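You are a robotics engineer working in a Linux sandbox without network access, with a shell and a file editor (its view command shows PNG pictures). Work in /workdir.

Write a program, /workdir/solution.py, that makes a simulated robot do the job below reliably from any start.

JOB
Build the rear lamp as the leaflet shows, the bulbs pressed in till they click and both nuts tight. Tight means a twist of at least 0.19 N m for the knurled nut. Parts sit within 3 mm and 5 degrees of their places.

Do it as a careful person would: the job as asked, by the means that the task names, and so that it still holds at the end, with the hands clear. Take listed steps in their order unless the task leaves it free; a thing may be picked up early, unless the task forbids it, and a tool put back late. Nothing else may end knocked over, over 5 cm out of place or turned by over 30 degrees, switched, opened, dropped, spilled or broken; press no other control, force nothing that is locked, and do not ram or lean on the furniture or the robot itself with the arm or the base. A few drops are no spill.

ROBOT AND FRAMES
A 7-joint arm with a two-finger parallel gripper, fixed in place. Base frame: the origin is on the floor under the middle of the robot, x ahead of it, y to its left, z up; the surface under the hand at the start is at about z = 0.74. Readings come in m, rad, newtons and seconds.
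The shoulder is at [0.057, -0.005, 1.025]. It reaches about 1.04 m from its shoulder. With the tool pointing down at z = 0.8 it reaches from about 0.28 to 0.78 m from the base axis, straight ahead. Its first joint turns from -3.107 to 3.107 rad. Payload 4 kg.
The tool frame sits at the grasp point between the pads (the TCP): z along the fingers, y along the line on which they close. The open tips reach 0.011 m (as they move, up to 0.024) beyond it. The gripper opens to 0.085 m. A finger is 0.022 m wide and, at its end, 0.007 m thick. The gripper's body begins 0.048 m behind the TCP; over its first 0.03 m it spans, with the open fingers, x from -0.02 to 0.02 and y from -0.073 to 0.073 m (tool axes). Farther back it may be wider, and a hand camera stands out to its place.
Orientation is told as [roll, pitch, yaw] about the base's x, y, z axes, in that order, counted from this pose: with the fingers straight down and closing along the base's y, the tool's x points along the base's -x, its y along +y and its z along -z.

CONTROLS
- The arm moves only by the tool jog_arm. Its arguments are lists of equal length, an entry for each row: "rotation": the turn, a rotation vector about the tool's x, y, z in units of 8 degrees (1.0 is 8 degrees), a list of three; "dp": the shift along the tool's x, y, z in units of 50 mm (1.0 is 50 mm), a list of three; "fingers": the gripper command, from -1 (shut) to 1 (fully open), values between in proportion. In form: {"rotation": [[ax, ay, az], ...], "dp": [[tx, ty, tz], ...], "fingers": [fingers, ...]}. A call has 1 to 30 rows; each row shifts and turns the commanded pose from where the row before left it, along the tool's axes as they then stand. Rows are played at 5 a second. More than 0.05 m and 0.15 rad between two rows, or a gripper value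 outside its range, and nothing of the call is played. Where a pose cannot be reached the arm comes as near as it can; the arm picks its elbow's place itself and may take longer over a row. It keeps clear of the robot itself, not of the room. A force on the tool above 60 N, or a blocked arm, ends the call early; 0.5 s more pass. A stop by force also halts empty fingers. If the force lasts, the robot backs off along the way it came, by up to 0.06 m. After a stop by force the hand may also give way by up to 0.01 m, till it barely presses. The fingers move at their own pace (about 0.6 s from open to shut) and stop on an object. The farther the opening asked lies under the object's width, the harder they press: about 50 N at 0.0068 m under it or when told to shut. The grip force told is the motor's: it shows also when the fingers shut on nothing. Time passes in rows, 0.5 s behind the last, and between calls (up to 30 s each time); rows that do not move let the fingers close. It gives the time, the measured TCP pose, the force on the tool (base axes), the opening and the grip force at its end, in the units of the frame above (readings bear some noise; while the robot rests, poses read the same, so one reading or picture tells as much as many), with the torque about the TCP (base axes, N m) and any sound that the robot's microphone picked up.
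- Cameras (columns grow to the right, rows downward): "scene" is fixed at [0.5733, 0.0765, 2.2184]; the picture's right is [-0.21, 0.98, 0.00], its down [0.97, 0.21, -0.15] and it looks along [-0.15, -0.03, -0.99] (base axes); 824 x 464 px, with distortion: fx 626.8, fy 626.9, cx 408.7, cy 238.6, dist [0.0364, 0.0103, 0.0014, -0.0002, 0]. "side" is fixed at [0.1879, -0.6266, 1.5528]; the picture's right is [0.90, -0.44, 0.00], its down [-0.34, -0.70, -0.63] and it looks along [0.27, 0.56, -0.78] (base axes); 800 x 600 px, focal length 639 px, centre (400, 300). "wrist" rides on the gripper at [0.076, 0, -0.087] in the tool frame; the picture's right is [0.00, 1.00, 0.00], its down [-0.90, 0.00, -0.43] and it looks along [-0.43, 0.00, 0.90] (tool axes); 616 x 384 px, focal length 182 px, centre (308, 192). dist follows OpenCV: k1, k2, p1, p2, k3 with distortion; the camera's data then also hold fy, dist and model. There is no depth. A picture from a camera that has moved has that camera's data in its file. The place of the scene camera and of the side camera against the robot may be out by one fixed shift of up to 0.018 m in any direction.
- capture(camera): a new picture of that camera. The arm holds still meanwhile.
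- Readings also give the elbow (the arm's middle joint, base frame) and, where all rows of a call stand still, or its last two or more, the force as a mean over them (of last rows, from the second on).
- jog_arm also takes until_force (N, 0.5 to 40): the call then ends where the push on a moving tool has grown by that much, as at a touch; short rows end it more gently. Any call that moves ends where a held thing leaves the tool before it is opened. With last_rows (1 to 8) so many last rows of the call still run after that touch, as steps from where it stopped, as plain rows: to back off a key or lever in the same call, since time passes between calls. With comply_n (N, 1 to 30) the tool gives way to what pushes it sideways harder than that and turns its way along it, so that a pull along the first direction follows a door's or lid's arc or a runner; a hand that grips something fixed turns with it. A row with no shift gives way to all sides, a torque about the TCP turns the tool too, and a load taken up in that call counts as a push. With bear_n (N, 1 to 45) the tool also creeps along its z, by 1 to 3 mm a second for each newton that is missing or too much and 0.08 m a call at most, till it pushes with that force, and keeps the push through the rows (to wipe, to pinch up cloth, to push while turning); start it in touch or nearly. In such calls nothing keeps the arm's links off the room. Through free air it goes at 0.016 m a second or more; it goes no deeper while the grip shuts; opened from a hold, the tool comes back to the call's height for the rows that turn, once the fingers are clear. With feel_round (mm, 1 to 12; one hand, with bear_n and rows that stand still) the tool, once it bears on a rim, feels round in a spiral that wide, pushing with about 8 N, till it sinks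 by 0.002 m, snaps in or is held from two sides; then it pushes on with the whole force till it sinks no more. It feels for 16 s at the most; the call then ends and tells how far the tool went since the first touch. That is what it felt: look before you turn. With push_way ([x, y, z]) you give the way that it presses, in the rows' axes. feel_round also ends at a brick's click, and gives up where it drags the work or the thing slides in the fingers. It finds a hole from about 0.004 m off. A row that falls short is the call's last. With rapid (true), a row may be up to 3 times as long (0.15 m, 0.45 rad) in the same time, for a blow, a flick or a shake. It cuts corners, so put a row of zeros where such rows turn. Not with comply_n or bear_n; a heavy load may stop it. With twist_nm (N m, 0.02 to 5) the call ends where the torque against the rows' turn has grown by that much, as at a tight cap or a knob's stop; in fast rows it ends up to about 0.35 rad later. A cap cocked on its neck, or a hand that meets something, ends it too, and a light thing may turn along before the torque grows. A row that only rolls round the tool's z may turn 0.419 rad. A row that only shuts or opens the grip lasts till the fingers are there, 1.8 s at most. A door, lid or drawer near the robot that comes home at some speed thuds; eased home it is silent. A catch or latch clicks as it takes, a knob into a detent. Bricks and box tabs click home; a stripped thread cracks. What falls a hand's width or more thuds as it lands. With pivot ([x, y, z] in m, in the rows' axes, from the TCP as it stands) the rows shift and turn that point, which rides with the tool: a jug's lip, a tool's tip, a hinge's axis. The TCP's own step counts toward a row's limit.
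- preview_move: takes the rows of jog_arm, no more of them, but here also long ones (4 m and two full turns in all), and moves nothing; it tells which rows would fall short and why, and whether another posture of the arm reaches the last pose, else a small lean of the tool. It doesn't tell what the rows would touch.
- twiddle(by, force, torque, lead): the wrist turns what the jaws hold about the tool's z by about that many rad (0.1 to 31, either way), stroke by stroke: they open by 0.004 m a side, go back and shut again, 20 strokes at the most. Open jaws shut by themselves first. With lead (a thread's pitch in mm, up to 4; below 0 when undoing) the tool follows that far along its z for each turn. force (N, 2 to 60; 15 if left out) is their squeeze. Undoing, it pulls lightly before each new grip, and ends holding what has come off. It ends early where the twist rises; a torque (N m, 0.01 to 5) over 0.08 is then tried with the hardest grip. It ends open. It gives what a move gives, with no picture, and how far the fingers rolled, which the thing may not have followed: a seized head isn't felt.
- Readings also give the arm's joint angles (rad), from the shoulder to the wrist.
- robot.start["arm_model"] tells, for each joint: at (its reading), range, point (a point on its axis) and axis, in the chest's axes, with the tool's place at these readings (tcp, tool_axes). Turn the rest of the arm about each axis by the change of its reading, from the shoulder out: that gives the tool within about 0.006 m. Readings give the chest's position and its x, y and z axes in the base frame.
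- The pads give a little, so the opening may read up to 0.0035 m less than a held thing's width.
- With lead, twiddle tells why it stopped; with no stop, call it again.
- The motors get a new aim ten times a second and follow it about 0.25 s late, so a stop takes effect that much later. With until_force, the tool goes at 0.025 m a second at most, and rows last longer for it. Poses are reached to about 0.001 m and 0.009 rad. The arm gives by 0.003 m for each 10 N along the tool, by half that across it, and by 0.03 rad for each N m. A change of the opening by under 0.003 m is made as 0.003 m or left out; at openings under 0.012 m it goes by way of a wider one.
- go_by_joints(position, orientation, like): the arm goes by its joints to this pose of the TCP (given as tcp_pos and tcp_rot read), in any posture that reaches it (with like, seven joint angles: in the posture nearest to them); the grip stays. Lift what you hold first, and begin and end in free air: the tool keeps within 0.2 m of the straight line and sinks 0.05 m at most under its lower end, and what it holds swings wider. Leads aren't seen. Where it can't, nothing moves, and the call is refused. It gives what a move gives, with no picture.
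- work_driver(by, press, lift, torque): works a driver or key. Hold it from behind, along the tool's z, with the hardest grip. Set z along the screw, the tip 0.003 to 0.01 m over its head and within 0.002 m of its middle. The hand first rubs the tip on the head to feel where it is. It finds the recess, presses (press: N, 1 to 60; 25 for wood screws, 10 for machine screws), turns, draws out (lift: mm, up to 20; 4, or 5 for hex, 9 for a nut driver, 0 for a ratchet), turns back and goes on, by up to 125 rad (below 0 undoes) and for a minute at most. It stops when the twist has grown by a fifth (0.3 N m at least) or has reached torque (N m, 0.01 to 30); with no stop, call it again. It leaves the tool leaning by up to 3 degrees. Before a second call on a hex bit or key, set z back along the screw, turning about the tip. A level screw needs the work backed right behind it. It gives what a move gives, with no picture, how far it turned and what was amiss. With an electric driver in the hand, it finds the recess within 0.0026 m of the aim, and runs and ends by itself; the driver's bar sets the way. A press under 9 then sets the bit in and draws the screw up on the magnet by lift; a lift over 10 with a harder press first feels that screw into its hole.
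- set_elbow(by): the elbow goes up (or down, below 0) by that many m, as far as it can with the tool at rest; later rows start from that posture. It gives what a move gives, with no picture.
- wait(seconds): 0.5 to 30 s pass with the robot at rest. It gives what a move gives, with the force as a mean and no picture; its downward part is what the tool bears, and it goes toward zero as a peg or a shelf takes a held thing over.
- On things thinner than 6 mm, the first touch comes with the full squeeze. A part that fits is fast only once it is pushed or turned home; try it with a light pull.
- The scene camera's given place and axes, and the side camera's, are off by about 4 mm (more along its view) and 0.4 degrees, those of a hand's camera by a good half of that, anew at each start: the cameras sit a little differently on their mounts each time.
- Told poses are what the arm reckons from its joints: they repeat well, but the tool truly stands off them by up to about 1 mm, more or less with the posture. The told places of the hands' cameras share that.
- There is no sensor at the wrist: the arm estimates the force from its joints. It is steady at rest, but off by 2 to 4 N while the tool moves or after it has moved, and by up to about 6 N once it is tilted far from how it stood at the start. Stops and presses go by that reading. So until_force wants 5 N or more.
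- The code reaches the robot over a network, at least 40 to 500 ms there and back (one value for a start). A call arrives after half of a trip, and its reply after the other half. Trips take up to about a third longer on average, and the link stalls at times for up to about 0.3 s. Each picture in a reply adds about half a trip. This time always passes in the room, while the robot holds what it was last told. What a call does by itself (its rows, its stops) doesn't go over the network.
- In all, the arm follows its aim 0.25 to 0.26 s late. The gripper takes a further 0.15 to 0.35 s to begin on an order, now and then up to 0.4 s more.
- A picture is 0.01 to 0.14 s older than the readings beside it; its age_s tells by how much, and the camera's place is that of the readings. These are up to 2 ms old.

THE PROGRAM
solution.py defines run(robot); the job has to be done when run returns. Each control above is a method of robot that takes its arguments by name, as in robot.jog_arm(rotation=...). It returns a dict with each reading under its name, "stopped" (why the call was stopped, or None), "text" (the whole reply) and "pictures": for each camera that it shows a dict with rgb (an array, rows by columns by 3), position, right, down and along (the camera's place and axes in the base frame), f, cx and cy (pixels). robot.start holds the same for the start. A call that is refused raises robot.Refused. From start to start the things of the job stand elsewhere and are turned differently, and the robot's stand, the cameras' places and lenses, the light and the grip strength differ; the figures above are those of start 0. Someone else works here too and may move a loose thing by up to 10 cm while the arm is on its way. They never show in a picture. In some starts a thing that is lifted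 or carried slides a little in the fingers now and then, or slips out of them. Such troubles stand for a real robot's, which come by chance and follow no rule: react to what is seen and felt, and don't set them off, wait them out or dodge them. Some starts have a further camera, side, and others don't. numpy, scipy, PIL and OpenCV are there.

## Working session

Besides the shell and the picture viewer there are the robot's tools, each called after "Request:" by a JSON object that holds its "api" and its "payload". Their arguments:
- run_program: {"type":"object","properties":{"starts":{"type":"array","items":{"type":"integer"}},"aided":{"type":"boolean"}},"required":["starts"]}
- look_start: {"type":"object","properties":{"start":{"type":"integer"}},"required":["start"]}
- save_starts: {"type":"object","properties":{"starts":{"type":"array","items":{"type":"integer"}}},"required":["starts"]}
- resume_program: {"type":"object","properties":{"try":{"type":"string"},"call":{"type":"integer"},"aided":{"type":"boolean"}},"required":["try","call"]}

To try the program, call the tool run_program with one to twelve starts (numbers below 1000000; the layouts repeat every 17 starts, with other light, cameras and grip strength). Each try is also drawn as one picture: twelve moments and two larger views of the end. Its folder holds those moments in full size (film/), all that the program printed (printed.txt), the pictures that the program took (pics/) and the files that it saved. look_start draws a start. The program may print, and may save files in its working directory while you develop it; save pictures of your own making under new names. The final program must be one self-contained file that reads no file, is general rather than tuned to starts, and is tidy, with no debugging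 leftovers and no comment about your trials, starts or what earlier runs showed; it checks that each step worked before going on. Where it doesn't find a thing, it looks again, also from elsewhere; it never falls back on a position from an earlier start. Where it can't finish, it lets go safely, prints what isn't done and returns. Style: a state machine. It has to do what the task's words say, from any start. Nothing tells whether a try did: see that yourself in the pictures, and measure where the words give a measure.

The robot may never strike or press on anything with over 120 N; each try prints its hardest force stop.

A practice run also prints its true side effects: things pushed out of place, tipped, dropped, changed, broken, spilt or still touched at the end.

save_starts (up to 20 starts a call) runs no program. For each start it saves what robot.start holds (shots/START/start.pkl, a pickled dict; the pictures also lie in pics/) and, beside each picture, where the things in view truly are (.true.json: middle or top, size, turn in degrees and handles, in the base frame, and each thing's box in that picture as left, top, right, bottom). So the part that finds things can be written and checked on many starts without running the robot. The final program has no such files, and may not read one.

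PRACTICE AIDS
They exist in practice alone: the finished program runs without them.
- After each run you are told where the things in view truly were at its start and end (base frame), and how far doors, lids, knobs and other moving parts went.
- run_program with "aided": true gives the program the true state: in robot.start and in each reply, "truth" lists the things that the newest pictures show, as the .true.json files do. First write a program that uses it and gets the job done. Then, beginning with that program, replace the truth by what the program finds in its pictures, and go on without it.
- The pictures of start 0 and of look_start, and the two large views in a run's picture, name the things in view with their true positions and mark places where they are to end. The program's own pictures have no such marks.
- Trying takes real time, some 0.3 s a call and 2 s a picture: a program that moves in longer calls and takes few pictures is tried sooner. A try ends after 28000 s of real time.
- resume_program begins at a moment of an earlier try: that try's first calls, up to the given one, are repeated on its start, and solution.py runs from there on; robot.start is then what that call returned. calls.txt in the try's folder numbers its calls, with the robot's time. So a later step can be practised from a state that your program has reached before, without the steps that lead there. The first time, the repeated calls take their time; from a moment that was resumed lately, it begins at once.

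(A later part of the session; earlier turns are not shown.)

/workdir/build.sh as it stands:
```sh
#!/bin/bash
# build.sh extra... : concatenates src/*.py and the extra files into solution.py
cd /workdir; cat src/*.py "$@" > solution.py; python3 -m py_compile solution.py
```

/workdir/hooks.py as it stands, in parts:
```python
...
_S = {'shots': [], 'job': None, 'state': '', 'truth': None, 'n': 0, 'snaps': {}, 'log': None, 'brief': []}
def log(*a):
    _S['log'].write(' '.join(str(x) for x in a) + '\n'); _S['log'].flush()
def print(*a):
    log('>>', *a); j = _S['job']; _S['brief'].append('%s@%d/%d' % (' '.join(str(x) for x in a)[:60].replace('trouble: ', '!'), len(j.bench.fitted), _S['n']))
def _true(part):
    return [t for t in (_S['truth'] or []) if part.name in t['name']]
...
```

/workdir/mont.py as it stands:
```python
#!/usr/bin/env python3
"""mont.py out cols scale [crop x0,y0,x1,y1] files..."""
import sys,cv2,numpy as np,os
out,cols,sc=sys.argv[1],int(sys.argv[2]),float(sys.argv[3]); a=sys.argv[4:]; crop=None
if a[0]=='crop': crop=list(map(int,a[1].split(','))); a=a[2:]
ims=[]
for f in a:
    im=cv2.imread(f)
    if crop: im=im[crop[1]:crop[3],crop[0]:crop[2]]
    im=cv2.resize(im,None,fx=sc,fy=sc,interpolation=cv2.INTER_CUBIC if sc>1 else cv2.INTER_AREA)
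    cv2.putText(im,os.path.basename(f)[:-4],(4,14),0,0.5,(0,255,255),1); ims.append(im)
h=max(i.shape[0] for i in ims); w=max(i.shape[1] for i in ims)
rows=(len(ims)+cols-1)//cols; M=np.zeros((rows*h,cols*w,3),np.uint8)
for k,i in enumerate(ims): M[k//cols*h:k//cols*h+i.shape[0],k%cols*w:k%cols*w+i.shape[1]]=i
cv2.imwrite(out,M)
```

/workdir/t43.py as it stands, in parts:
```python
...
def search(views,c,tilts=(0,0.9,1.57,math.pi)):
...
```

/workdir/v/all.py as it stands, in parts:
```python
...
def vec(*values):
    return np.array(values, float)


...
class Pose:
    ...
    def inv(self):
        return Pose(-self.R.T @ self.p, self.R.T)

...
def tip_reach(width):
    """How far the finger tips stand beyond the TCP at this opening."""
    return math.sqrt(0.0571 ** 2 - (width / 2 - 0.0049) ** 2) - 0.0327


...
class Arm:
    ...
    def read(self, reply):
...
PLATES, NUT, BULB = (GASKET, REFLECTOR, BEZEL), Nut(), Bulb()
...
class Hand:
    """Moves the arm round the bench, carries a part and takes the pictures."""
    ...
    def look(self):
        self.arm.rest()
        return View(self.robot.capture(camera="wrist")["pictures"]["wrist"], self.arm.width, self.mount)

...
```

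View /workdir/v/a.png

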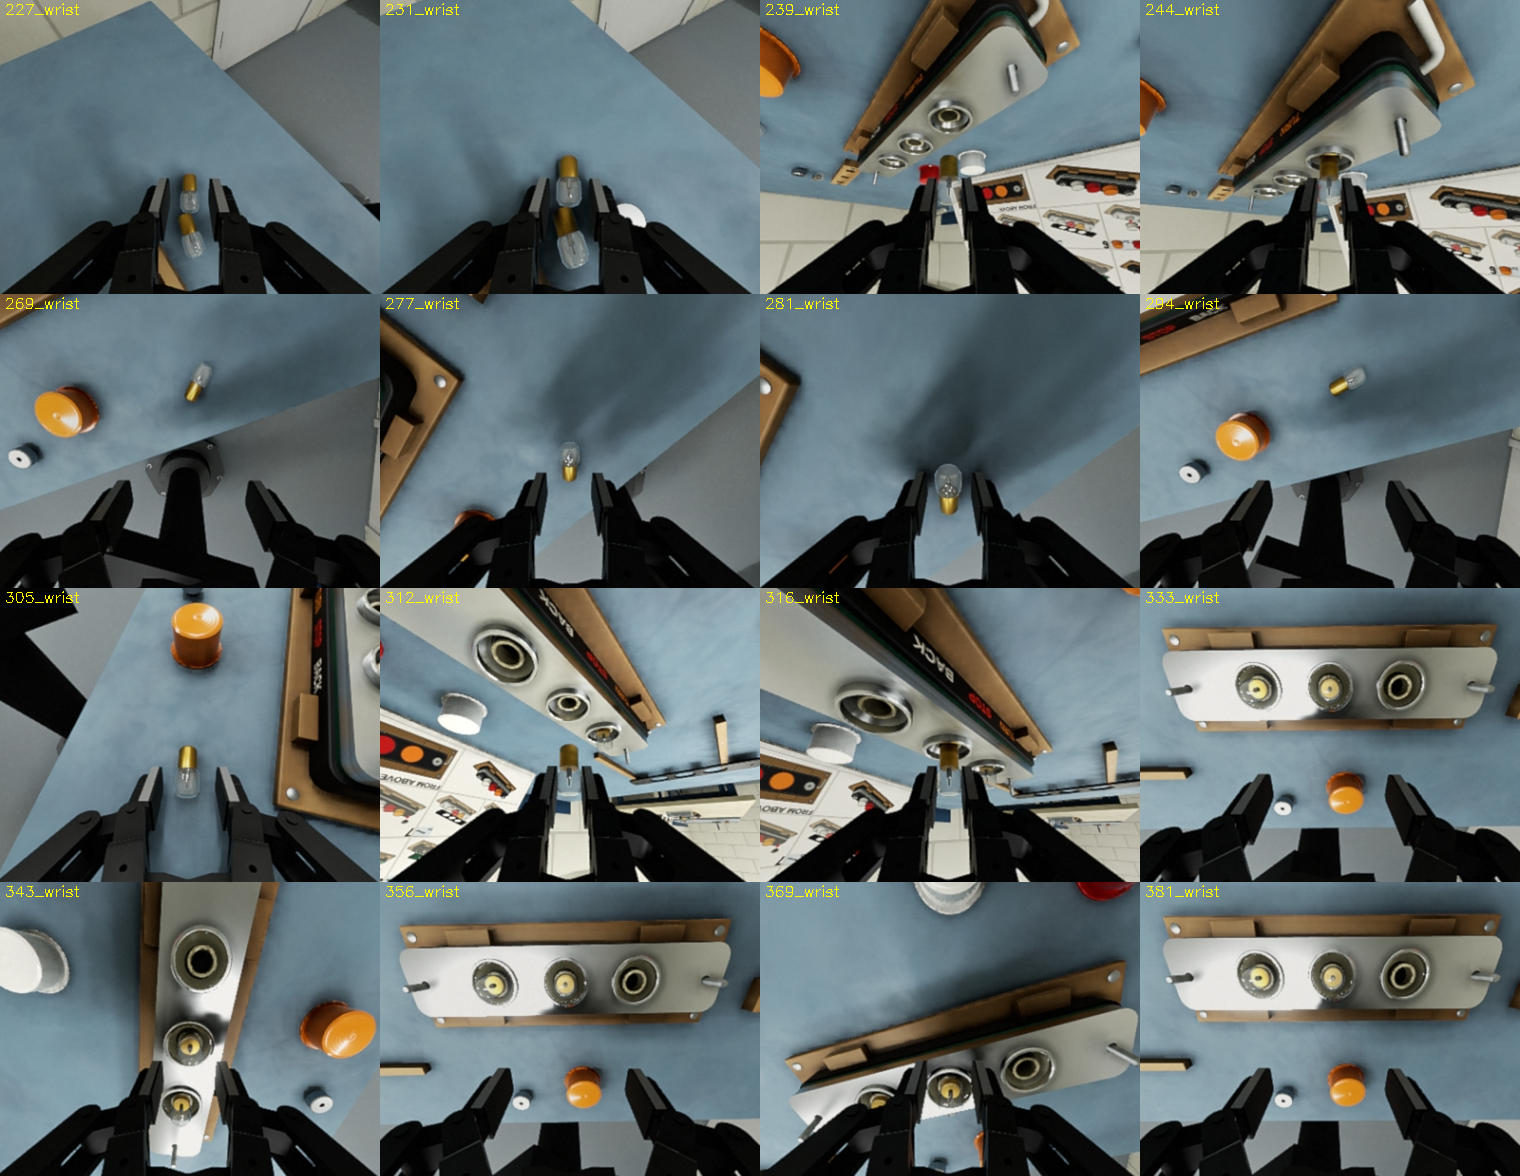

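```bash
cd /workdir && P=runs/047_start305/pics; python mont.py v/a.png 4 2.2 crop 228,120,388,260 $(for n in 244 316 407 444 484 499 513 528 542 556 570 668 695 709 ; do echo $P/${n}_wrist.png; done); python mont.py v/b.png 3 0.8  $(for n in 722 725 730 735 738 741; do echo $P/${n}_wrist.png; done); sed -n '470,500p;600,640p' runs/047_start305/calls.txt | tr '\n' ';'
```

```text
470 894.9 s jog_arm;471 896.3 s jog_arm;472 897.8 s jog_arm;473 899.1 s jog_arm;474 901.1 s jog_arm;475 902.4 s jog_arm;476 903.6 s jog_arm;477 905.6 s jog_arm;478 907.0 s jog_arm;479 907.5 s capture;480 909.0 s jog_arm;481 912.6 s jog_arm;482 914.0 s jog_arm;483 914.6 s capture;484 916.3 s jog_arm;485 917.7 s jog_arm;486 919.1 s jog_arm;487 920.5 s jog_arm;488 922.7 s jog_arm;489 923.9 s jog_arm;490 925.0 s jog_arm;491 927.1 s jog_arm;492 928.5 s jog_arm;493 929.0 s capture;494 930.6 s jog_arm;495 933.4 s jog_arm;496 934.8 s jog_arm;497 935.3 s capture;498 937.0 s jog_arm;499 938.4 s jog_arm;500 939.8 s jog_arm;600 1090.0 s jog_arm;601 1091.4 s jog_arm;602 1092.0 s capture;603 1093.4 s jog_arm;604 1096.3 s jog_arm;605 1097.7 s jog_arm;606 1098.2 s capture;607 1099.9 s jog_arm;608 1101.3 s jog_arm;609 1102.7 s jog_arm;610 1104.0 s jog_arm;611 1106.1 s jog_arm;612 1107.3 s jog_arm;613 1108.4 s jog_arm;614 1110.5 s jog_arm;615 1111.8 s jog_arm;616 1112.3 s capture;617 1113.8 s jog_arm;618 1116.6 s jog_arm;619 1118.0 s jog_arm;620 1118.5 s capture;621 1120.2 s jog_arm;622 1121.5 s jog_arm;623 1122.9 s jog_arm;624 1124.3 s jog_arm;625 1126.5 s jog_arm;626 1127.7 s jog_arm;627 1128.9 s jog_arm;628 1133.8 s jog_arm;629 1135.0 s jog_arm;630 1138.1 s jog_arm;631 1139.7 s jog_arm;632 1141.3 s jog_arm;633 1143.1 s jog_arm;634 1148.1 s jog_arm;635 1149.5 s jog_arm;636 1150.0 s capture;637 1152.6 s jog_arm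;638 1154.0 s jog_arm;639 1154.5 s capture;640 1160.9 s jog_arm;
```

View /workdir/v/a.png

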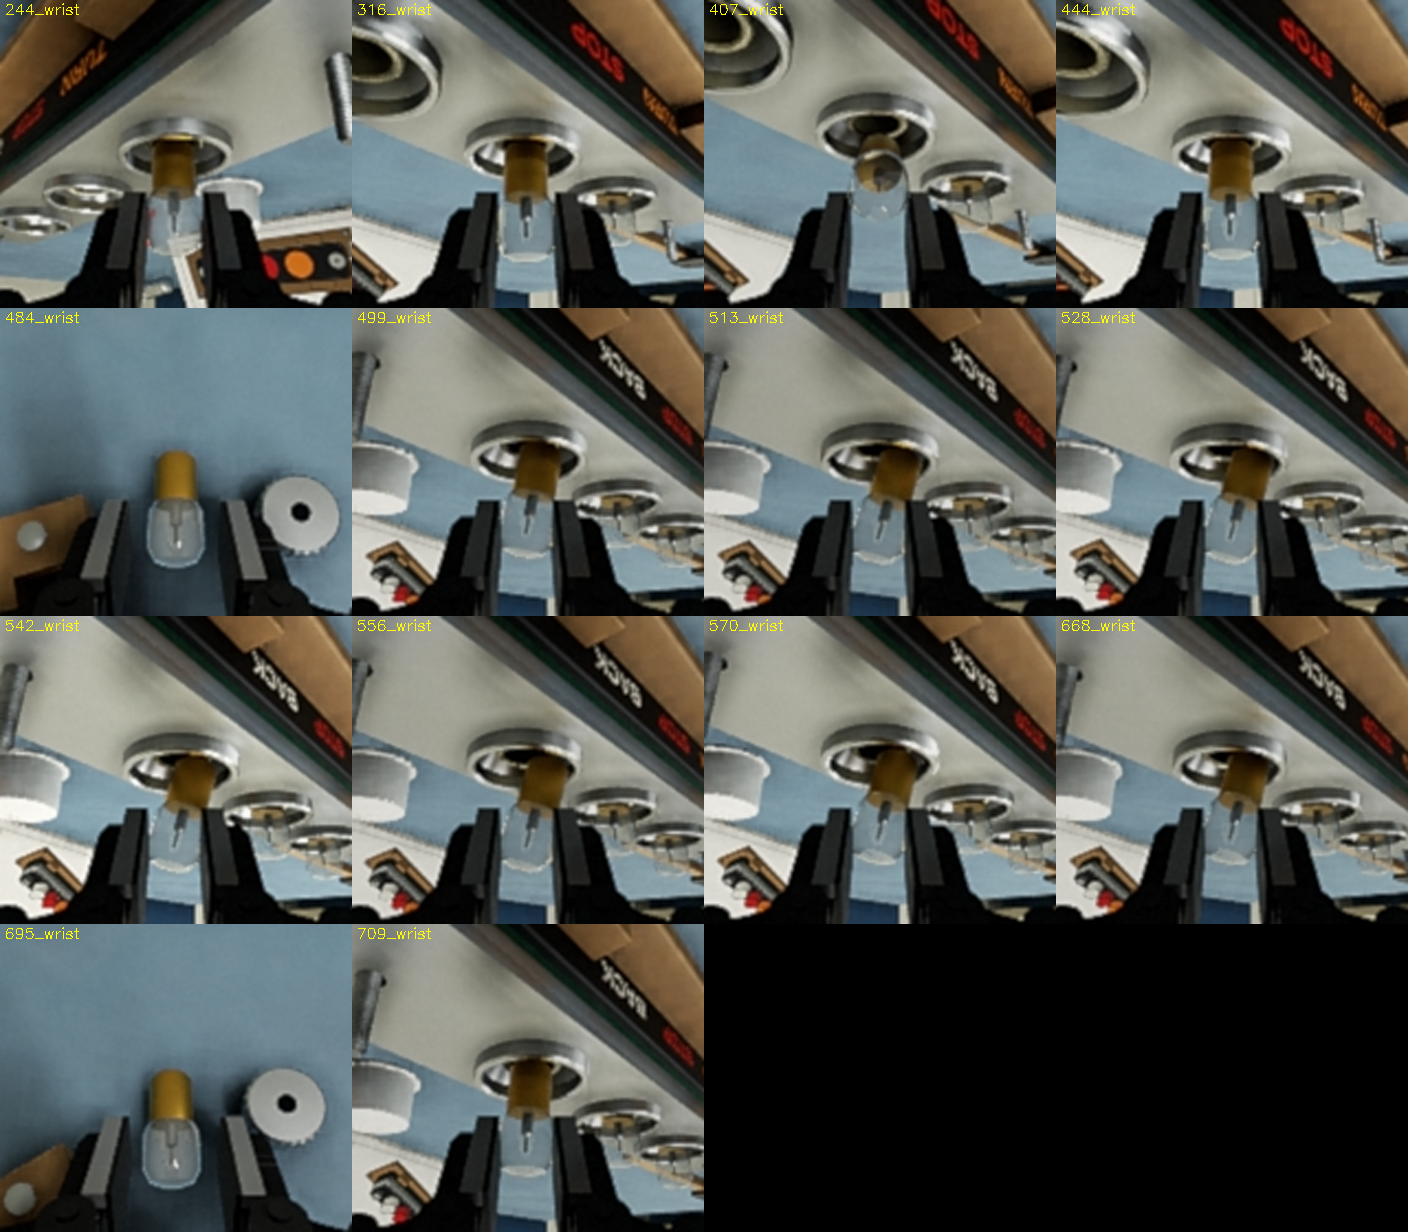

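View /workdir/v/b.png

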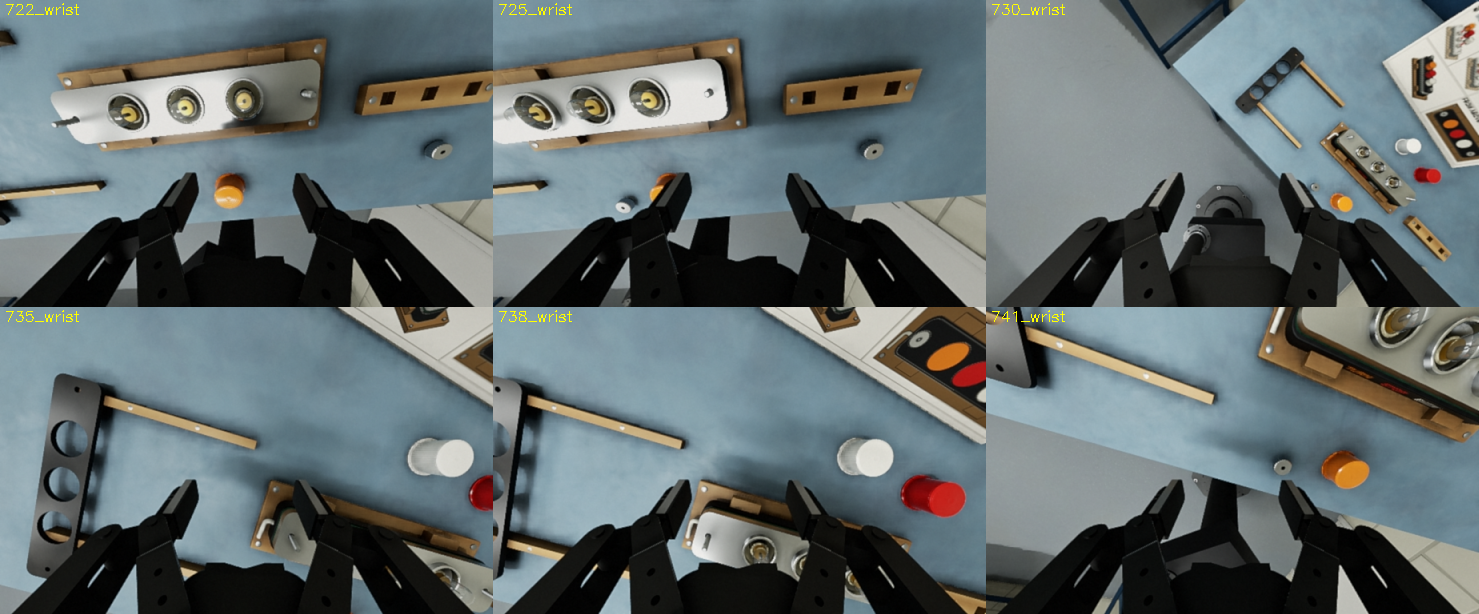

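```bash
cd /workdir && sed -n '640,690p' runs/047_start305/calls.txt | tr '\n' ';'; echo; sed -n '285,312p' runs/047_start305/calls.txt | tr '\n' ';'; ls runs/047_start305/film
```

```text
640 1160.9 s jog_arm;641 1162.3 s jog_arm;642 1162.8 s capture;643 1164.3 s jog_arm;644 1167.3 s jog_arm;645 1168.8 s jog_arm;646 1169.3 s capture;647 1171.0 s jog_arm;648 1172.4 s jog_arm;649 1173.7 s jog_arm;650 1175.2 s jog_arm;651 1177.0 s jog_arm;652 1179.4 s jog_arm;653 1183.6 s jog_arm;654 1185.1 s jog_arm;655 1185.5 s capture;656 1187.1 s jog_arm;657 1189.9 s jog_arm;658 1191.3 s jog_arm;659 1191.8 s capture;660 1193.6 s jog_arm;661 1195.0 s jog_arm;662 1198.0 s jog_arm;663 1199.6 s jog_arm;664 1201.2 s jog_arm;665 1203.0 s jog_arm;666 1209.6 s jog_arm;667 1213.4 s jog_arm;668 1215.0 s jog_arm;669 1217.0 s jog_arm;670 1218.9 s jog_arm;671 1220.3 s jog_arm;672 1220.8 s capture;673 1223.3 s jog_arm;674 1224.7 s jog_arm;675 1225.2 s capture;676 1228.3 s capture;677 1229.0 s capture;678 1235.3 s jog_arm;679 1236.7 s jog_arm;680 1237.2 s capture;681 1237.9 s capture;682 1238.7 s capture;683 1244.4 s jog_arm;684 1245.8 s jog_arm;685 1246.3 s capture;686 1249.2 s jog_arm;687 1250.6 s jog_arm;688 1251.1 s capture;689 1257.0 s jog_arm;690 1258.4 s jog_arm;
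285 550.9 s jog_arm;286 554.0 s jog_arm;287 555.6 s jog_arm;288 557.2 s jog_arm;289 558.8 s jog_arm;290 565.6 s jog_arm;291 569.5 s jog_arm;292 571.0 s jog_arm;293 573.0 s jog_arm;294 574.9 s jog_arm;295 576.3 s jog_arm;296 576.8 s capture;297 579.1 s jog_arm;298 580.5 s jog_arm;299 581.0 s capture;300 588.1 s jog_arm;301 589.5 s jog_arm;302 590.0 s capture;303 591.5 s jog_arm;304 593.7 s jog_arm;305 595.1 s jog_arm;306 595.6 s capture;307 597.2 s jog_arm;308 598.6 s jog_arm;309 600.0 s jog_arm;310 601.4 s jog_arm;311 603.0 s jog_arm;312 605.1 s wait;00_0s.png
01_125s.png
02_232s.png
03_490s.png
04_731s.png
05_1067s.png
06_1356s.png
07_1746s.png
08_1849s.png
09_2095s.png
10_2366s.png
11_2633s.png
```

```bash
cd /workdir && cat > t71.py <<'EOF'
import glob,re,numpy as np
from dev import tip_reach
rows=[]
for f in sorted(glob.glob('runs/0[234]*/log.txt')):
    run=int(f[5:8])
    if run<28: continue
    blocks=re.split(r'(?m)^(?=\[)',open(f).read())
    lampz=0.772
    for i,b in enumerate(blocks):
        m=re.search(r'    lamp \[\s*(\S+)\s+(\S+)\s+([\d.]+)',b)
        if m: lampz=float(m[3])
        m=re.match(r'\[press\] step ([234]) ',b)
        if m and blocks[i-1].startswith('[insert]'):
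            t=re.search(r"p=\[(.*?)\] F=\[(.*?)\].*stop='touch'",b)
            h=re.findall(r'height ([-\d.]+) ',blocks[i-1])
            hb=re.findall(r'now \[(.*?)\] ([\d.]+) (SLID)? ?TRUE \[(.*?)\] (\d+)',blocks[i-2])
            if t: rows.append((f[5:-8],int(m[1]),round((float(t[1].split(',')[2])-lampz-0.038-tip_reach(0))*1000,1),float(h[-1]),len(re.findall("stop='touch'",blocks[i-1])),hb[-1] if hb else None,'>>' in b))
H=np.array([r[2] for r in rows]); print(len(H),np.percentile(H,[0,1,5,25,50,75,95,99,100]))
H=np.array([r[3] for r in rows]); print(len(H),np.percentile(H,[0,1,5,25,50,75,95,99,100]))
for r in sorted(rows,key=lambda r:-r[2])[:14]: print(r)
print(np.bincount([r[4] for r in rows]))
EOF
python t71.py; awk -v s="step 3 " '/^\[/{f=index($0,s)>0} f' runs/046_start1016/log.txt | cut -c1-200 | sed -n '/bring/,$p' | head -30
```

```text
250 [ 0.8    0.949  1.245  1.5    1.7    1.8    2.1    2.251 13.1  ]
250 [4.    4.149 4.4   4.8   5.1   5.6   6.1   6.704 7.3  ]
('028_start60', 4, 13.1, 6.9, 0, None, True)
('029_start76', 3, 2.3, 5.4, 0, (' 0.7 -0.   0.6', '0.2', '', ' 0.4 -0.3  1.3', '3'), False)
('031_start92', 4, 2.3, 4.6, 0, ('0.5 0.  0.3', '0.3', '', '-0.4  0.5  0.7', '1'), False)
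('029_start69', 2, 2.2, 5.7, 0, ('0.8 0.1 0.6', '0.2', '', ' 2.4 -0.9 -1.2', '0'), False)
('031_start87', 3, 2.2, 5.5, 0, ('1.4 0.  2.1', '0.2', '', ' 0.9 -0.9  2.4', '0'), False)
('029_start69', 3, 2.1, 4.7, 0, ('0.8 0.1 0.8', '0.6', '', '0.4 1.7 0.9', '1'), False)
('029_start76', 4, 2.1, 4.7, 0, ('0.4 0.1 0.3', '0.1', '', '-0.5  0.4  1.1', '1'), False)
('031_start87', 4, 2.1, 4.1, 1, ('2.1 0.1 2.3', '0.0', '', ' 0.7 -0.7  3.1', '6'), False)
('031_start92', 3, 2.1, 5.0, 0, (' 0.2 -0.   0.2', '0.2', '', '-0.7  1.   0.7', '1'), False)
('031_start95', 3, 2.1, 5.2, 0, ('1.5 0.2 1.7', '0.0', '', '1.6 1.2 1.8', '0'), False)
('031_start96', 3, 2.1, 4.5, 0, ('0.3 0.1 0.4', '0.2', '', '0.8 0.2 0.6', '0'), False)
('036_start108', 3, 2.1, 5.7, 0, ('-0.1  0.  -0.2', '0.2', '', ' 1.1 -0.3 -2.4', '1'), False)
('036_start108', 4, 2.1, 4.7, 0, ('1.2 0.2 1.2', '0.5', 'SLID', '1.6 0.4 1.3', '1'), False)
('037_start1009', 4, 2.1, 5.4, 0, ('1.3 0.1 1.9', '0.3', '', ' 1.4 -0.6  1.2', '1'), False)
[240  10]
[bring] step 3 call 377 shot 111 t=580 p=[0.412 0.184 0.798] q=[ 1.8  1.4  1.4  1.9 -0.7  1.  -1.2]
      held [ 0.4  0.  28.2] now [0.1 0.  0.2] 0.2  TRUE [ 0.3  0.1 -0.1] 2
      fit [ 0.   0.3 -0.1  0.  -0.   1.1] share 0.60 n 77
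      held [ 0.4  0.  28.2] now [ 0.1 -0.1  0.1] 0.1  TRUE [0.2 0.7 0.6] 2
    lined up [  0.8   0.5  16.8 -22.1 -18.9  16.9]
[insert] step 3 call 389 shot 113 t=598 p=[0.528 0.263 0.83 ] q=[1.2 0.9 0.6 1.5 0.3 0.9 1.3]
      height 16.8 (enough 8.0) low 16.8
      height 5.2 (enough 8.0) low 5.2
      height 5.2 (enough 8.0) low 5.2
[press] step 3 call 393 shot 113 t=604 p=[0.528 0.262 0.878] q=[1.2 0.9 0.7 1.5 0.3 0.9 1.3]
      #395 jog_arm t=613 p=[0.5407, 0.2481, 0.8357] F=[0.7, -0.2, -0.2] T=[-0.07, -0.18, -0.05] w=0.0000/33 stop='touch' heard=None 
      #404 jog_arm t=622 p=[0.5404, 0.2479, 0.8342] F=[-0.4, -2.7, 25.1] T=[0.27, 0.05, -0.07] w=0.0000/32 stop='' heard='snap' 
```

```bash
cd /workdir && cat v/stop_after.py && cat > v/bulbdbg.py <<'EOF'
STOP_AT = 5
VERBOSE = ('draw_near', 'insert')
_lg2 = Hand.let_go
def let_go(self, gap=0.006):
    if _S['state'] == 'insert' and self.part is BULB and _S['truth']:
        self.look(); log('    before release', [((self.bench.lamp.inv()(t['centre']) * 1000 - vec(0, 0, 19)).round(1).tolist(), t['tilt']) for t in _true(BULB)], self.arm.width, self.arm.reply['gripper_force'])
    _lg2(self, gap)
    if _S['state'] == 'insert' and self.part is BULB and _S['truth']:
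        self.look(); log('    after release', [((self.bench.lamp.inv()(t['centre']) * 1000 - vec(0, 0, 19)).round(1).tolist(), t['tilt']) for t in _true(BULB)])
Hand.let_go = let_go
EOF
./build.sh hooks.py v/stop_after.py v/bulbdbg.py
```

```text
_end = Job.end_step
def end_step(self):
    _end(self); log('END STEP')
    return self.begin_step if len(self.bench.fitted) < STOP_AT else None
Job.end_step = end_step
```

Request:
{"api": "run_program", "payload": {"starts": [305,60,1036], "aided": true}}

```text
start 305: the program ran to its end; ended at 3753 s after 1895 calls; force stops 0; side effects: none; picture: runs/048_start305/film.png
truly, at the start (base frame, m): lamp gasket middle [0.315, 0.581, 0.756], turned 47.0 degrees; lamp reflector middle [0.254, 0.636, 0.762], turned 45.0 degrees; amber lens middle [0.401, 0.302, 0.756], turned 5.0 degrees; red lens middle [0.681, 0.398, 0.756], turned 44.0 degrees; white lens middle [0.621, 0.49, 0.756], turned 131.0 degrees; lamp bezel middle [0.165, 0.697, 0.757], turned 46.0 degrees; lamp bulb middle [0.488, 0.185, 0.749], turned -116.0 degrees; lamp bulb middle [0.767, 0.062, 0.749], turned -102.0 degrees; lamp bulb middle [0.738, 0.241, 0.749], turned -17.0 degrees; knurled nut middle [0.658, 0.105, 0.748], turned -104.0 degrees; knurled nut middle [0.319, 0.348, 0.748], turned 119.0 degrees
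truly, at the end (base frame, m): lamp gasket middle [0.488, 0.416, 0.774], turned 135.0 degrees; lamp reflector middle [0.487, 0.418, 0.784], turned 135.0 degrees; amber lens middle [0.401, 0.302, 0.756], turned 5.0 degrees; red lens middle [0.681, 0.398, 0.756], turned 44.0 degrees; white lens middle [0.621, 0.49, 0.756], turned 131.0 degrees; lamp bezel middle [0.165, 0.697, 0.757], turned 46.0 degrees; lamp bulb middle [0.488, 0.417, 0.791], turned -75.0 degrees; lamp bulb middle [0.532, 0.374, 0.791], turned 70.0 degrees; lamp bulb middle [0.444, 0.461, 0.791], turned -111.0 degrees; knurled nut middle [0.658, 0.104, 0.748], turned -104.0 degrees; knurled nut middle [0.319, 0.348, 0.748], turned 119.0 degrees; leaflet middle [0.748, 0.654, 0.873], turned -58.0 degrees
slid@2; slid@4; !the bulb does not stand in its socket@4/374; !the bulb is no longer where it was@4/508; !the bulb is no longer where it was@4/519; !the bulb is no longer where it was@4/532; !the bulb is no longer where it was@4/543; !the bulb is not in sight@4/680; !the bulb is no longer where it was@4/804; !the bulb is no longer where it was@4/924; !the bulb is no longer where it was@4/1057; !the bulb is no longer where it was@4/1185; !the bulb is no longer where it was@4/1302; !the bulb is no longer where it was@4/1433; !the bulb is no longer where it was@4/1555; !the bulb is no longer where it was@4/1669; slid@4; unseen@4; unseen@4; !the bulb does not stand in its socket@4/1845

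start 60: the program ran to its end; ended at 482 s after 339 calls; force stops 0; side effects: none; picture: runs/048_start60/film.png
truly, at the start (base frame, m): lamp gasket middle [0.565, 0.164, 0.755], turned -13.0 degrees; lamp reflector middle [0.48, 0.27, 0.762], turned 0.0 degrees; amber lens middle [0.557, -0.437, 0.756], turned 45.0 degrees; red lens middle [0.573, -0.256, 0.756], turned 145.0 degrees; white lens middle [0.406, -0.466, 0.756], turned 104.0 degrees; lamp bezel middle [0.498, 0.367, 0.757], turned 8.0 degrees; lamp bulb middle [0.353, -0.173, 0.749], turned -24.0 degrees; lamp bulb middle [0.6, -0.104, 0.749], turned -2.0 degrees; lamp bulb middle [0.4, -0.151, 0.749], turned -3.0 degrees; knurled nut middle [0.393, -0.226, 0.748], turned -42.0 degrees; knurled nut middle [0.361, -0.305, 0.748], turned 138.0 degrees; leaflet middle [0.833, -0.138, 0.873], turned -85.0 degrees
truly, at the end (base frame, m): lamp gasket middle [0.49, -0.051, 0.774], turned -90.0 degrees; lamp reflector middle [0.489, -0.051, 0.784], turned -90.0 degrees; amber lens middle [0.557, -0.437, 0.756], turned 45.0 degrees; red lens middle [0.573, -0.256, 0.756], turned 145.0 degrees; white lens middle [0.406, -0.466, 0.756], turned 104.0 degrees; lamp bezel middle [0.498, 0.367, 0.757], turned 8.0 degrees; lamp bulb middle [0.49, 0.012, 0.791], turned -37.0 degrees; lamp bulb middle [0.49, -0.112, 0.791], turned 61.0 degrees; lamp bulb middle [0.49, -0.05, 0.791], turned 65.0 degrees; knurled nut middle [0.393, -0.226, 0.748], turned -42.0 degrees; knurled nut middle [0.361, -0.305, 0.748], turned 138.0 degrees; leaflet middle [0.833, -0.138, 0.873], turned -85.0 degrees
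slid@0

start 1036: the program ran to its end; ended at 548 s after 338 calls; force stops 0; side effects: none; picture: runs/048_start1036/film.png
truly, at the start (base frame, m): lamp gasket middle [0.315, 0.581, 0.756], turned 47.0 degrees; lamp reflector middle [0.254, 0.636, 0.762], turned 45.0 degrees; amber lens middle [0.401, 0.302, 0.756], turned 5.0 degrees; red lens middle [0.681, 0.398, 0.756], turned 44.0 degrees; white lens middle [0.621, 0.49, 0.756], turned 131.0 degrees; lamp bezel middle [0.165, 0.697, 0.757], turned 46.0 degrees; lamp bulb middle [0.488, 0.185, 0.749], turned -116.0 degrees; lamp bulb middle [0.767, 0.062, 0.749], turned -102.0 degrees; lamp bulb middle [0.738, 0.241, 0.749], turned -17.0 degrees; knurled nut middle [0.658, 0.105, 0.748], turned -104.0 degrees; knurled nut middle [0.319, 0.348, 0.748], turned 119.0 degrees
truly, at the end (base frame, m): lamp gasket middle [0.488, 0.417, 0.774], turned 135.0 degrees; lamp reflector middle [0.489, 0.417, 0.784], turned 135.0 degrees; amber lens middle [0.401, 0.302, 0.756], turned 5.0 degrees; red lens middle [0.681, 0.398, 0.756], turned 44.0 degrees; white lens middle [0.621, 0.49, 0.756], turned 131.0 degrees; lamp bezel middle [0.165, 0.697, 0.757], turned 46.0 degrees; lamp bulb middle [0.532, 0.374, 0.791], turned -76.0 degrees; lamp bulb middle [0.488, 0.417, 0.791], turned -72.0 degrees; lamp bulb middle [0.444, 0.461, 0.791], turned -175.0 degrees; knurled nut middle [0.658, 0.105, 0.748], turned -104.0 degrees; knurled nut middle [0.319, 0.348, 0.748], turned 119.0 degrees; leaflet middle [0.748, 0.654, 0.873], turned -58.0 degrees
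slid@2
```

```bash
cd /workdir && grep -v "^      fit" runs/048_start305/log.txt | awk '/^\[bring\] step [234]/{f=1} /^\[find\]/{f=0} f||/cal|mount/' | cut -c1-200 | head -120
```

```text
[survey] step 0 call 0 shot 0 t=0 p=[0.451 0.115 1.099] q=[-0.4  0.4 -1.   1.4  0.3  1.5  2.6]
    lamp [0.5001 0.4319 0.772 ] 2.3562 leaflet [0.6719 0.6037 0.74  ] 0.58 mount [0. 0. 0.] [0. 0. 0.]
[calibrate] step 0 call 14 shot 6 t=24 p=[0.128 0.394 1.12 ] q=[ 1.4 -0.1  0.   1.9  0.   0.9 -0. ]
      cal [-3.6  0.1  0.1  0.8 -3.2 -5.9 -0.7  2.5 -0.4  2.2] share 0.81 n 919
    lamp [0.4868 0.4177 0.7716] 2.3583 leaflet [0.6982 0.5699 0.74  ] 0.58 mount [-3.6  0.1  0.1] [ 0.8 -3.2 -5.9]
[find] step 0 call 27 shot 10 t=70 p=[0.53  0.378 0.856] q=[ 0.7  0.9 -0.1  1.1  0.   1.1  1.7]
[plan] step 0 call 35 shot 14 t=89 p=[0.375 0.494 0.865] q=[ 1.1  0.8  0.3  1.2 -0.2  1.1  0.3]
[take] step 0 call 35 shot 14 t=89 p=[0.375 0.494 0.865] q=[ 1.1  0.8  0.3  1.2 -0.2  1.1  0.3]
[bring] step 0 call 48 shot 16 t=112 p=[0.336 0.604 0.801] q=[ 1.3  1.1  0.3  0.9 -0.3  1.2 -0.2]
[insert] step 0 call 59 shot 18 t=130 p=[0.465 0.44  0.828] q=[ 0.8  0.9 -0.   1.2  0.   1.   1.5]
[draw_out] step 0 call 62 shot 19 t=134 p=[0.466 0.44  0.824] q=[ 0.8  0.9 -0.   1.2  0.   1.   1.5]
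[bring] step 0 call 66 shot 20 t=139 p=[0.464 0.44  0.828] q=[ 0.8  0.9 -0.   1.2  0.   1.   1.5]
[insert] step 0 call 77 shot 22 t=156 p=[0.466 0.438 0.827] q=[ 0.8  0.9 -0.1  1.2  0.   1.1  1.5]
[check] step 0 call 83 shot 23 t=169 p=[0.465 0.439 0.85 ] q=[ 0.8  0.9 -0.1  1.2  0.   1.1  1.5]
[find] step 1 call 85 shot 24 t=170 p=[0.465 0.439 0.85 ] q=[ 0.8  0.9 -0.1  1.2  0.   1.1  1.5]
[plan] step 1 call 94 shot 28 t=188 p=[0.324 0.562 0.863] q=[ 1.2  0.9  0.2  1.1 -0.2  1.2  0.3]
[take] step 1 call 94 shot 28 t=188 p=[0.324 0.562 0.863] q=[ 1.2  0.9  0.2  1.1 -0.2  1.2  0.3]
[bring] step 1 call 106 shot 30 t=210 p=[0.255 0.637 0.802] q=[ 1.4  1.1  0.3  0.9 -0.3  1.2 -0.3]
[insert] step 1 call 117 shot 32 t=228 p=[0.487 0.418 0.828] q=[ 0.7  0.9 -0.1  1.2  0.1  1.1  1.5]
[check] step 1 call 123 shot 33 t=240 p=[0.487 0.418 0.855] q=[ 0.7  0.9 -0.1  1.2  0.1  1.1  1.5]
[find] step 2 call 125 shot 34 t=241 p=[0.487 0.418 0.855] q=[ 0.7  0.9 -0.1  1.2  0.1  1.1  1.5]
[plan] step 2 call 134 shot 38 t=257 p=[0.73  0.135 0.843] q=[ 0.3  0.9  0.3  1.3 -0.4  0.7  0.5]
[take] step 2 call 136 shot 40 t=257 p=[0.73  0.135 0.843] q=[ 0.3  0.9  0.3  1.3 -0.4  0.7  0.5]
[lay_down] step 2 call 148 shot 42 t=282 p=[0.738 0.239 0.798] q=[ 0.3  1.2  0.5  0.6 -0.9  1.4 -1.4]
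[find] step 2 call 152 shot 42 t=291 p=[0.657 0.12  0.844] q=[ 0.2  0.9  0.5  1.2 -0.8  1.3 -1.1]
[plan] step 2 call 159 shot 44 t=304 p=[0.619 0.004 0.864] q=[ 0.2  0.8  0.3  1.4 -0.3  1.1  0.4]
[take] step 2 call 161 shot 46 t=304 p=[0.619 0.004 0.864] q=[ 0.2  0.8  0.3  1.4 -0.3  1.1  0.4]
[lay_down] step 2 call 171 shot 48 t=323 p=[0.679 0.116 0.795] q=[ 0.3  1.   0.2  1.1 -0.2  1.1  0.5]
[find] step 2 call 175 shot 48 t=332 p=[0.721 0.058 0.824] q=[ 0.2  1.1  0.2  0.8 -0.2  1.3  0.6]
[plan] step 2 call 182 shot 50 t=342 p=[ 0.683 -0.051  0.863] q=[ 0.1  0.9  0.3  1.  -0.3  1.2  0.3]
[take] step 2 call 182 shot 50 t=342 p=[ 0.683 -0.051  0.863] q=[ 0.1  0.9  0.3  1.  -0.3  1.2  0.3]
[bring] step 2 call 195 shot 52 t=366 p=[0.707 0.076 0.798] q=[ 0.9  1.2  1.   1.4 -0.3  0.6 -1.2]
      held [-0.5 -0.  27.6] now [1.5 0.2 2. ] 0.4 SLID TRUE [-1.5  1.2  3.1] 2
      held [-0.5 -0.  27.6] now [1.6 0.4 2. ] 0.2  TRUE [-1.9  0.6  3.5] 2
    lined up [ 63.6   1.7  16.6  40.6 -17.5  16.6]
[insert] step 2 call 205 shot 54 t=388 p=[0.422 0.463 0.831] q=[1.4 0.8 0.2 1.6 0.9 0.7 1.1]
      height 16.6 (enough 8.0) low 16.6
      #206 jog_arm t=390 p=[0.4219, 0.4618, 0.8217] F=[-1.1, -0.1, 0.9] T=[-0.28, -0.09, -0.08] w=0.0175/16 stop='' heard=None 
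      #207 jog_arm t=392 p=[0.4222, 0.462, 0.8192] F=[0.0, 0.9, 1.4] T=[-0.22, -0.06, -0.05] w=0.0175/16 stop='' heard=None 
      height 5.1 (enough 8.0) low 5.1
      height 5.1 (enough 8.0) low 5.1
      #208 jog_arm t=394 p=[0.4222, 0.462, 0.8194] F=[-0.1, 1.2, 1.4] T=[-0.22, -0.06, -0.06] w=0.0175/16 stop='' heard=None 
    before release [([-165.0, 164.1, -41.6], 85), ([-449.5, 54.4, -41.6], 85), ([62.3, -0.5, 5.4], 2)] 0.0175 16.3
      #210 jog_arm t=396 p=[0.4222, 0.462, 0.8193] F=[-0.2, 1.2, 1.5] T=[-0.21, -0.06, -0.07] w=0.0297/0 stop='' heard=None 
      #211 jog_arm t=398 p=[0.4225, 0.4623, 0.8794] F=[0.3, 1.4, 1.1] T=[-0.24, 0.19, -0.22] w=0.0297/0 stop='' heard=None 
      #212 jog_arm t=399 p=[0.4225, 0.4623, 0.8797] F=[0.3, 1.3, 1.3] T=[-0.23, 0.2, -0.23] w=0.0297/0 stop='' heard=None 
    after release [([-165.0, 164.1, -41.6], 85), ([-449.5, 54.4, -41.6], 85), ([60.9, -0.5, 2.4], 0)]
[press] step 2 call 213 shot 56 t=399 p=[0.422 0.462 0.88 ] q=[1.3 0.7 0.2 1.6 0.9 0.8 1.2]
      #215 jog_arm t=411 p=[0.4429, 0.4619, 0.8341] F=[0.0, -1.7, 3.4] T=[0.36, 0.07, 0.1] w=0.0000/39 stop='touch' heard=None 
      #225 jog_arm t=425 p=[0.4432, 0.4618, 0.8325] F=[-1.1, -4.1, 28.2] T=[0.14, 0.06, 0.0] w=0.0000/38 stop='' heard='snap' 
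END STEP
[find] step 3 call 227 shot 56 t=428 p=[0.443 0.461 0.874] q=[ 1.   0.8  0.2  1.1 -0.2  1.2  0.1]
[plan] step 3 call 236 shot 60 t=442 p=[0.462 0.084 0.864] q=[ 0.4  0.5  0.3  1.9 -0.2  0.8  0.4]
[take] step 3 call 238 shot 62 t=442 p=[0.462 0.084 0.864] q=[ 0.4  0.5  0.3  1.9 -0.2  0.8  0.4]
[lay_down] step 3 call 251 shot 64 t=466 p=[0.492 0.186 0.797] q=[ 0.6  0.7  0.4  1.8 -0.4  0.7 -0.1]
[find] step 3 call 255 shot 64 t=475 p=[0.513 0.224 0.827] q=[ 0.8  0.8  0.6  1.6 -0.5  0.9 -0.6]
[plan] step 3 call 262 shot 66 t=486 p=[0.487 0.132 0.864] q=[ 0.5  0.5  0.3  1.8 -0.2  0.8  0.4]
[take] step 3 call 262 shot 66 t=486 p=[0.487 0.132 0.864] q=[ 0.5  0.5  0.3  1.8 -0.2  0.8  0.4]
[bring] step 3 call 275 shot 68 t=512 p=[0.529 0.215 0.799] q=[-0.   1.2 -0.4  0.9 -0.1  1.6  2.3]
      held [ 0.2  0.  28.2] now [ 0.4 -0.1  0.4] 0.2  TRUE [-0.1 -0.3 -0.1] 2
      held [ 0.2  0.  28.2] now [ 0.6 -0.1  0.5] 0.2  TRUE [ 0.2 -0.9 -0.1] 2
    lined up [ -0.    0.5  17.3  23.1 -18.6  17.4]
[insert] step 3 call 287 shot 70 t=536 p=[0.488 0.4   0.83 ] q=[ 0.5  0.8  0.2  1.7 -1.2  0.9 -1. ]
      height 17.3 (enough 8.0) low 17.3
      #288 jog_arm t=540 p=[0.4886, 0.3994, 0.8196] F=[1.9, 0.7, 1.2] T=[-0.19, 0.0, 0.44] w=0.0178/18 stop='' heard=None 
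      #289 jog_arm t=541 p=[0.4886, 0.3995, 0.8177] F=[1.8, 0.6, 1.1] T=[-0.13, 0.0, 0.38] w=0.0178/18 stop='' heard=None 
      height 4.6 (enough 8.0) low 4.6
      height 4.6 (enough 8.0) low 4.6
      #290 jog_arm t=543 p=[0.4886, 0.3994, 0.8178] F=[1.8, 0.5, 1.1] T=[-0.12, 0.01, 0.38] w=0.0178/18 stop='' heard=None 
    before release [([-0.6, 0.4, 4.4], 1), ([-449.5, 54.4, -41.6], 85), ([60.9, -0.5, 0.4], 0)] 0.0178 18.3
      #292 jog_arm t=545 p=[0.4886, 0.3994, 0.8178] F=[1.8, 0.6, 1.1] T=[-0.13, 0.0, 0.39] w=0.0304/0 stop='' heard=None 
      #293 jog_arm t=547 p=[0.4886, 0.4002, 0.878] F=[1.1, 0.5, 0.4] T=[-0.04, -0.19, 0.15] w=0.0304/0 stop='' heard=None 
      #294 jog_arm t=548 p=[0.4887, 0.3998, 0.8773] F=[1.1, 0.4, 0.4] T=[-0.03, -0.18, 0.14] w=0.0304/0 stop='' heard=None 
    after release [([-1.3, -0.3, 2.4], 0), ([-449.5, 54.4, -41.6], 85), ([60.9, -0.5, 0.4], 0)]
[press] step 3 call 295 shot 72 t=548 p=[0.489 0.4   0.877] q=[ 0.6  0.7  0.2  1.7 -1.1  0.9 -1.1]
      #297 jog_arm t=560 p=[0.4869, 0.4175, 0.8339] F=[-0.2, 1.7, 3.6] T=[-0.19, 0.02, -0.02] w=0.0000/35 stop='touch' heard=None 
      #309 jog_arm t=577 p=[0.4872, 0.4175, 0.8324] F=[-0.5, 0.6, 33.2] T=[-0.16, 0.05, -0.04] w=0.0000/38 stop='' heard='snap' 
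END STEP
[find] step 4 call 311 shot 72 t=580 p=[0.487 0.418 0.874] q=[ 0.8  0.8  0.2  1.2 -0.1  1.2  0.1]
[plan] step 4 call 320 shot 76 t=595 p=[ 0.725 -0.03   0.845] q=[ 0.   0.8  0.2  1.4 -0.3  0.6  0.4]
[take] step 4 call 322 shot 78 t=595 p=[ 0.725 -0.03   0.845] q=[ 0.   0.8  0.2  1.4 -0.3  0.6  0.4]
[lay_down] step 4 call 332 shot 80 t=614 p=[0.77  0.062 0.796] q=[ 0.1  1.3  0.2  0.5 -0.2  1.4  0.2]
[find] step 4 call 336 shot 80 t=626 p=[0.76  0.062 0.826] q=[ 0.1  1.2 -0.   0.5  0.   1.4  2.2]
[plan] step 4 call 343 shot 82 t=640 p=[ 0.739 -0.048  0.844] q=[ 0.1  0.9  0.3  1.3 -0.5  0.7  0.5]
[take] step 4 call 343 shot 82 t=640 p=[ 0.739 -0.048  0.844] q=[ 0.1  0.9  0.3  1.3 -0.5  0.7  0.5]
[bring] step 4 call 354 shot 84 t=660 p=[0.747 0.076 0.797] q=[ 0.9  1.3  1.2  1.3 -0.5  0.7 -1. ]
      held [ 0.8 -0.  28.5] now [1.3 0.  2.1] 0.3 SLID TRUE [-1.5  0.   4.3] 1
      held [ 0.8 -0.  28.5] now [1.5 0.2 2.3] 0.7  TRUE [-0.8 -0.1  4.1] 1
    lined up [-62.9   0.9  16.6 -40.3 -18.8  16.6]
[insert] step 4 call 364 shot 86 t=678 p=[0.532 0.355 0.832] q=[ 0.6  0.9  0.5  1.6 -1.3  1.1 -0.9]
      height 16.6 (enough 8.0) low 16.6
      #365 jog_arm t=681 p=[0.5333, 0.3543, 0.824] F=[1.6, 0.5, 0.3] T=[-0.13, -0.04, 0.27] w=0.0178/18 stop='' heard=None 
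      #366 jog_arm t=682 p=[0.533, 0.3545, 0.8221] F=[1.5, -0.6, 0.4] T=[-0.06, -0.05, 0.27] w=0.0178/18 stop='' heard=None 
      height 6.4 (enough 8.0) low 6.4
      height 6.4 (enough 8.0) low 6.4
      #367 jog_arm t=684 p=[0.533, 0.3545, 0.8221] F=[1.3, 0.0, 0.5] T=[-0.05, -0.05, 0.28] w=0.0178/18 stop='' heard=None 
    before release [([-1.3, -0.3, 0.4], 0), ([-62.2, -1.6, 5.4], 3), ([60.9, -0.5, 0.4], 0)] 0.0178 17.6
      #369 jog_arm t=686 p=[0.533, 0.3545, 0.8221] F=[1.3, 0.0, 0.5] T=[-0.03, -0.05, 0.27] w=0.0301/0 stop='' heard=None 
      #370 jog_arm t=688 p=[0.5325, 0.3547, 0.8819] F=[0.6, 0.6, -0.8] T=[0.06, -0.11, 0.17] w=0.0301/0 stop='' heard=None 
      #371 jog_arm t=689 p=[0.5329, 0.3546, 0.8818] F=[0.5, 0.5, -0.8] T=[0.1, -0.11, 0.13] w=0.0301/0 stop='' heard=None 
    after release [([-1.3, -0.3, 0.4], 0), ([-62.9, -0.9, 2.4], 0), ([60.9, -0.5, 0.4], 0)]
[press] step 4 call 372 shot 88 t=689 p=[0.533 0.355 0.882] q=[ 0.6  0.8  0.6  1.6 -1.3  1.2 -1. ]
>> trouble: the bulb does not stand in its socket
[recover] step 4 call 374 shot 88 t=700 p=[0.532 0.374 0.834] q=[ 0.9  0.9  0.5  1.2 -0.5  1.1  0.3]
[find] step 4 call 375 shot 88 t=702 p=[0.531 0.373 0.88 ] q=[ 0.9  0.9  0.5  1.1 -0.4  1.2  0.3]
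[plan] step 4 call 505 shot 134 t=956 p=[0.564 0.241 0.863] q=[ 0.6  0.8  0.3  1.4 -0.3  1.1  0.4]
[take] step 4 call 505 shot 134 t=956 p=[0.564 0.241 0.863] q=[ 0.6  0.8  0.3  1.4 -0.3  1.1  0.4]
[recover] step 4 call 508 shot 135 t=967 p=[0.519 0.393 0.849] q=[ 1.4  1.4  1.1  0.9 -0.2  1.4 -1.7]
[find] step 4 call 509 shot 135 t=969 p=[0.519 0.393 0.9  ] q=[ 1.4  1.3  1.2  0.9 -0.2  1.5 -1.7]
[plan] step 4 call 516 shot 137 t=982 p=[0.553 0.255 0.863] q=[ 0.7  0.8  0.4  1.4 -0.3  1.1  0.4]
[take] step 4 call 516 shot 137 t=982 p=[0.553 0.255 0.863] q=[ 0.7  0.8  0.4  1.4 -0.3  1.1  0.4]
[recover] step 4 call 519 shot 138 t=994 p=[0.521 0.393 0.855] q=[ 1.4  1.3  1.1  0.9 -0.3  1.4 -1.7]
[find] step 4 call 520 shot 138 t=996 p=[0.521 0.393 0.905] q=[ 1.4  1.2  1.2  0.9 -0.3  1.5 -1.6]
[plan] step 4 call 527 shot 140 t=1009 p=[0.552 0.255 0.863] q=[ 0.7  0.8  0.4  1.4 -0.3  1.1  0.4]
[take] step 4 call 529 shot 142 t=1009 p=[0.552 0.255 0.863] q=[ 0.7  0.8  0.4  1.4 -0.3  1.1  0.4]
[recover] step 4 call 532 shot 143 t=1023 p=[0.545 0.382 0.85 ] q=[ 1.1  1.   1.   1.1 -0.8  1.4 -2.1]
[find] step 4 call 533 shot 143 t=1025 p=[0.545 0.381 0.901] q=[ 1.   1.   1.   1.  -0.8  1.4 -2.1]
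[plan] step 4 call 540 shot 145 t=1038 p=[0.548 0.256 0.862] q=[ 0.7  0.8  0.4  1.4 -0.3  1.1  0.4]
[take] step 4 call 540 shot 145 t=1038 p=[0.548 0.256 0.862] q=[ 0.7  0.8  0.4  1.4 -0.3  1.1  0.4]
[recover] step 4 call 543 shot 146 t=1049 p=[0.52  0.393 0.855] q=[ 1.4  1.3  1.2  0.9 -0.3  1.4 -1.6]
```

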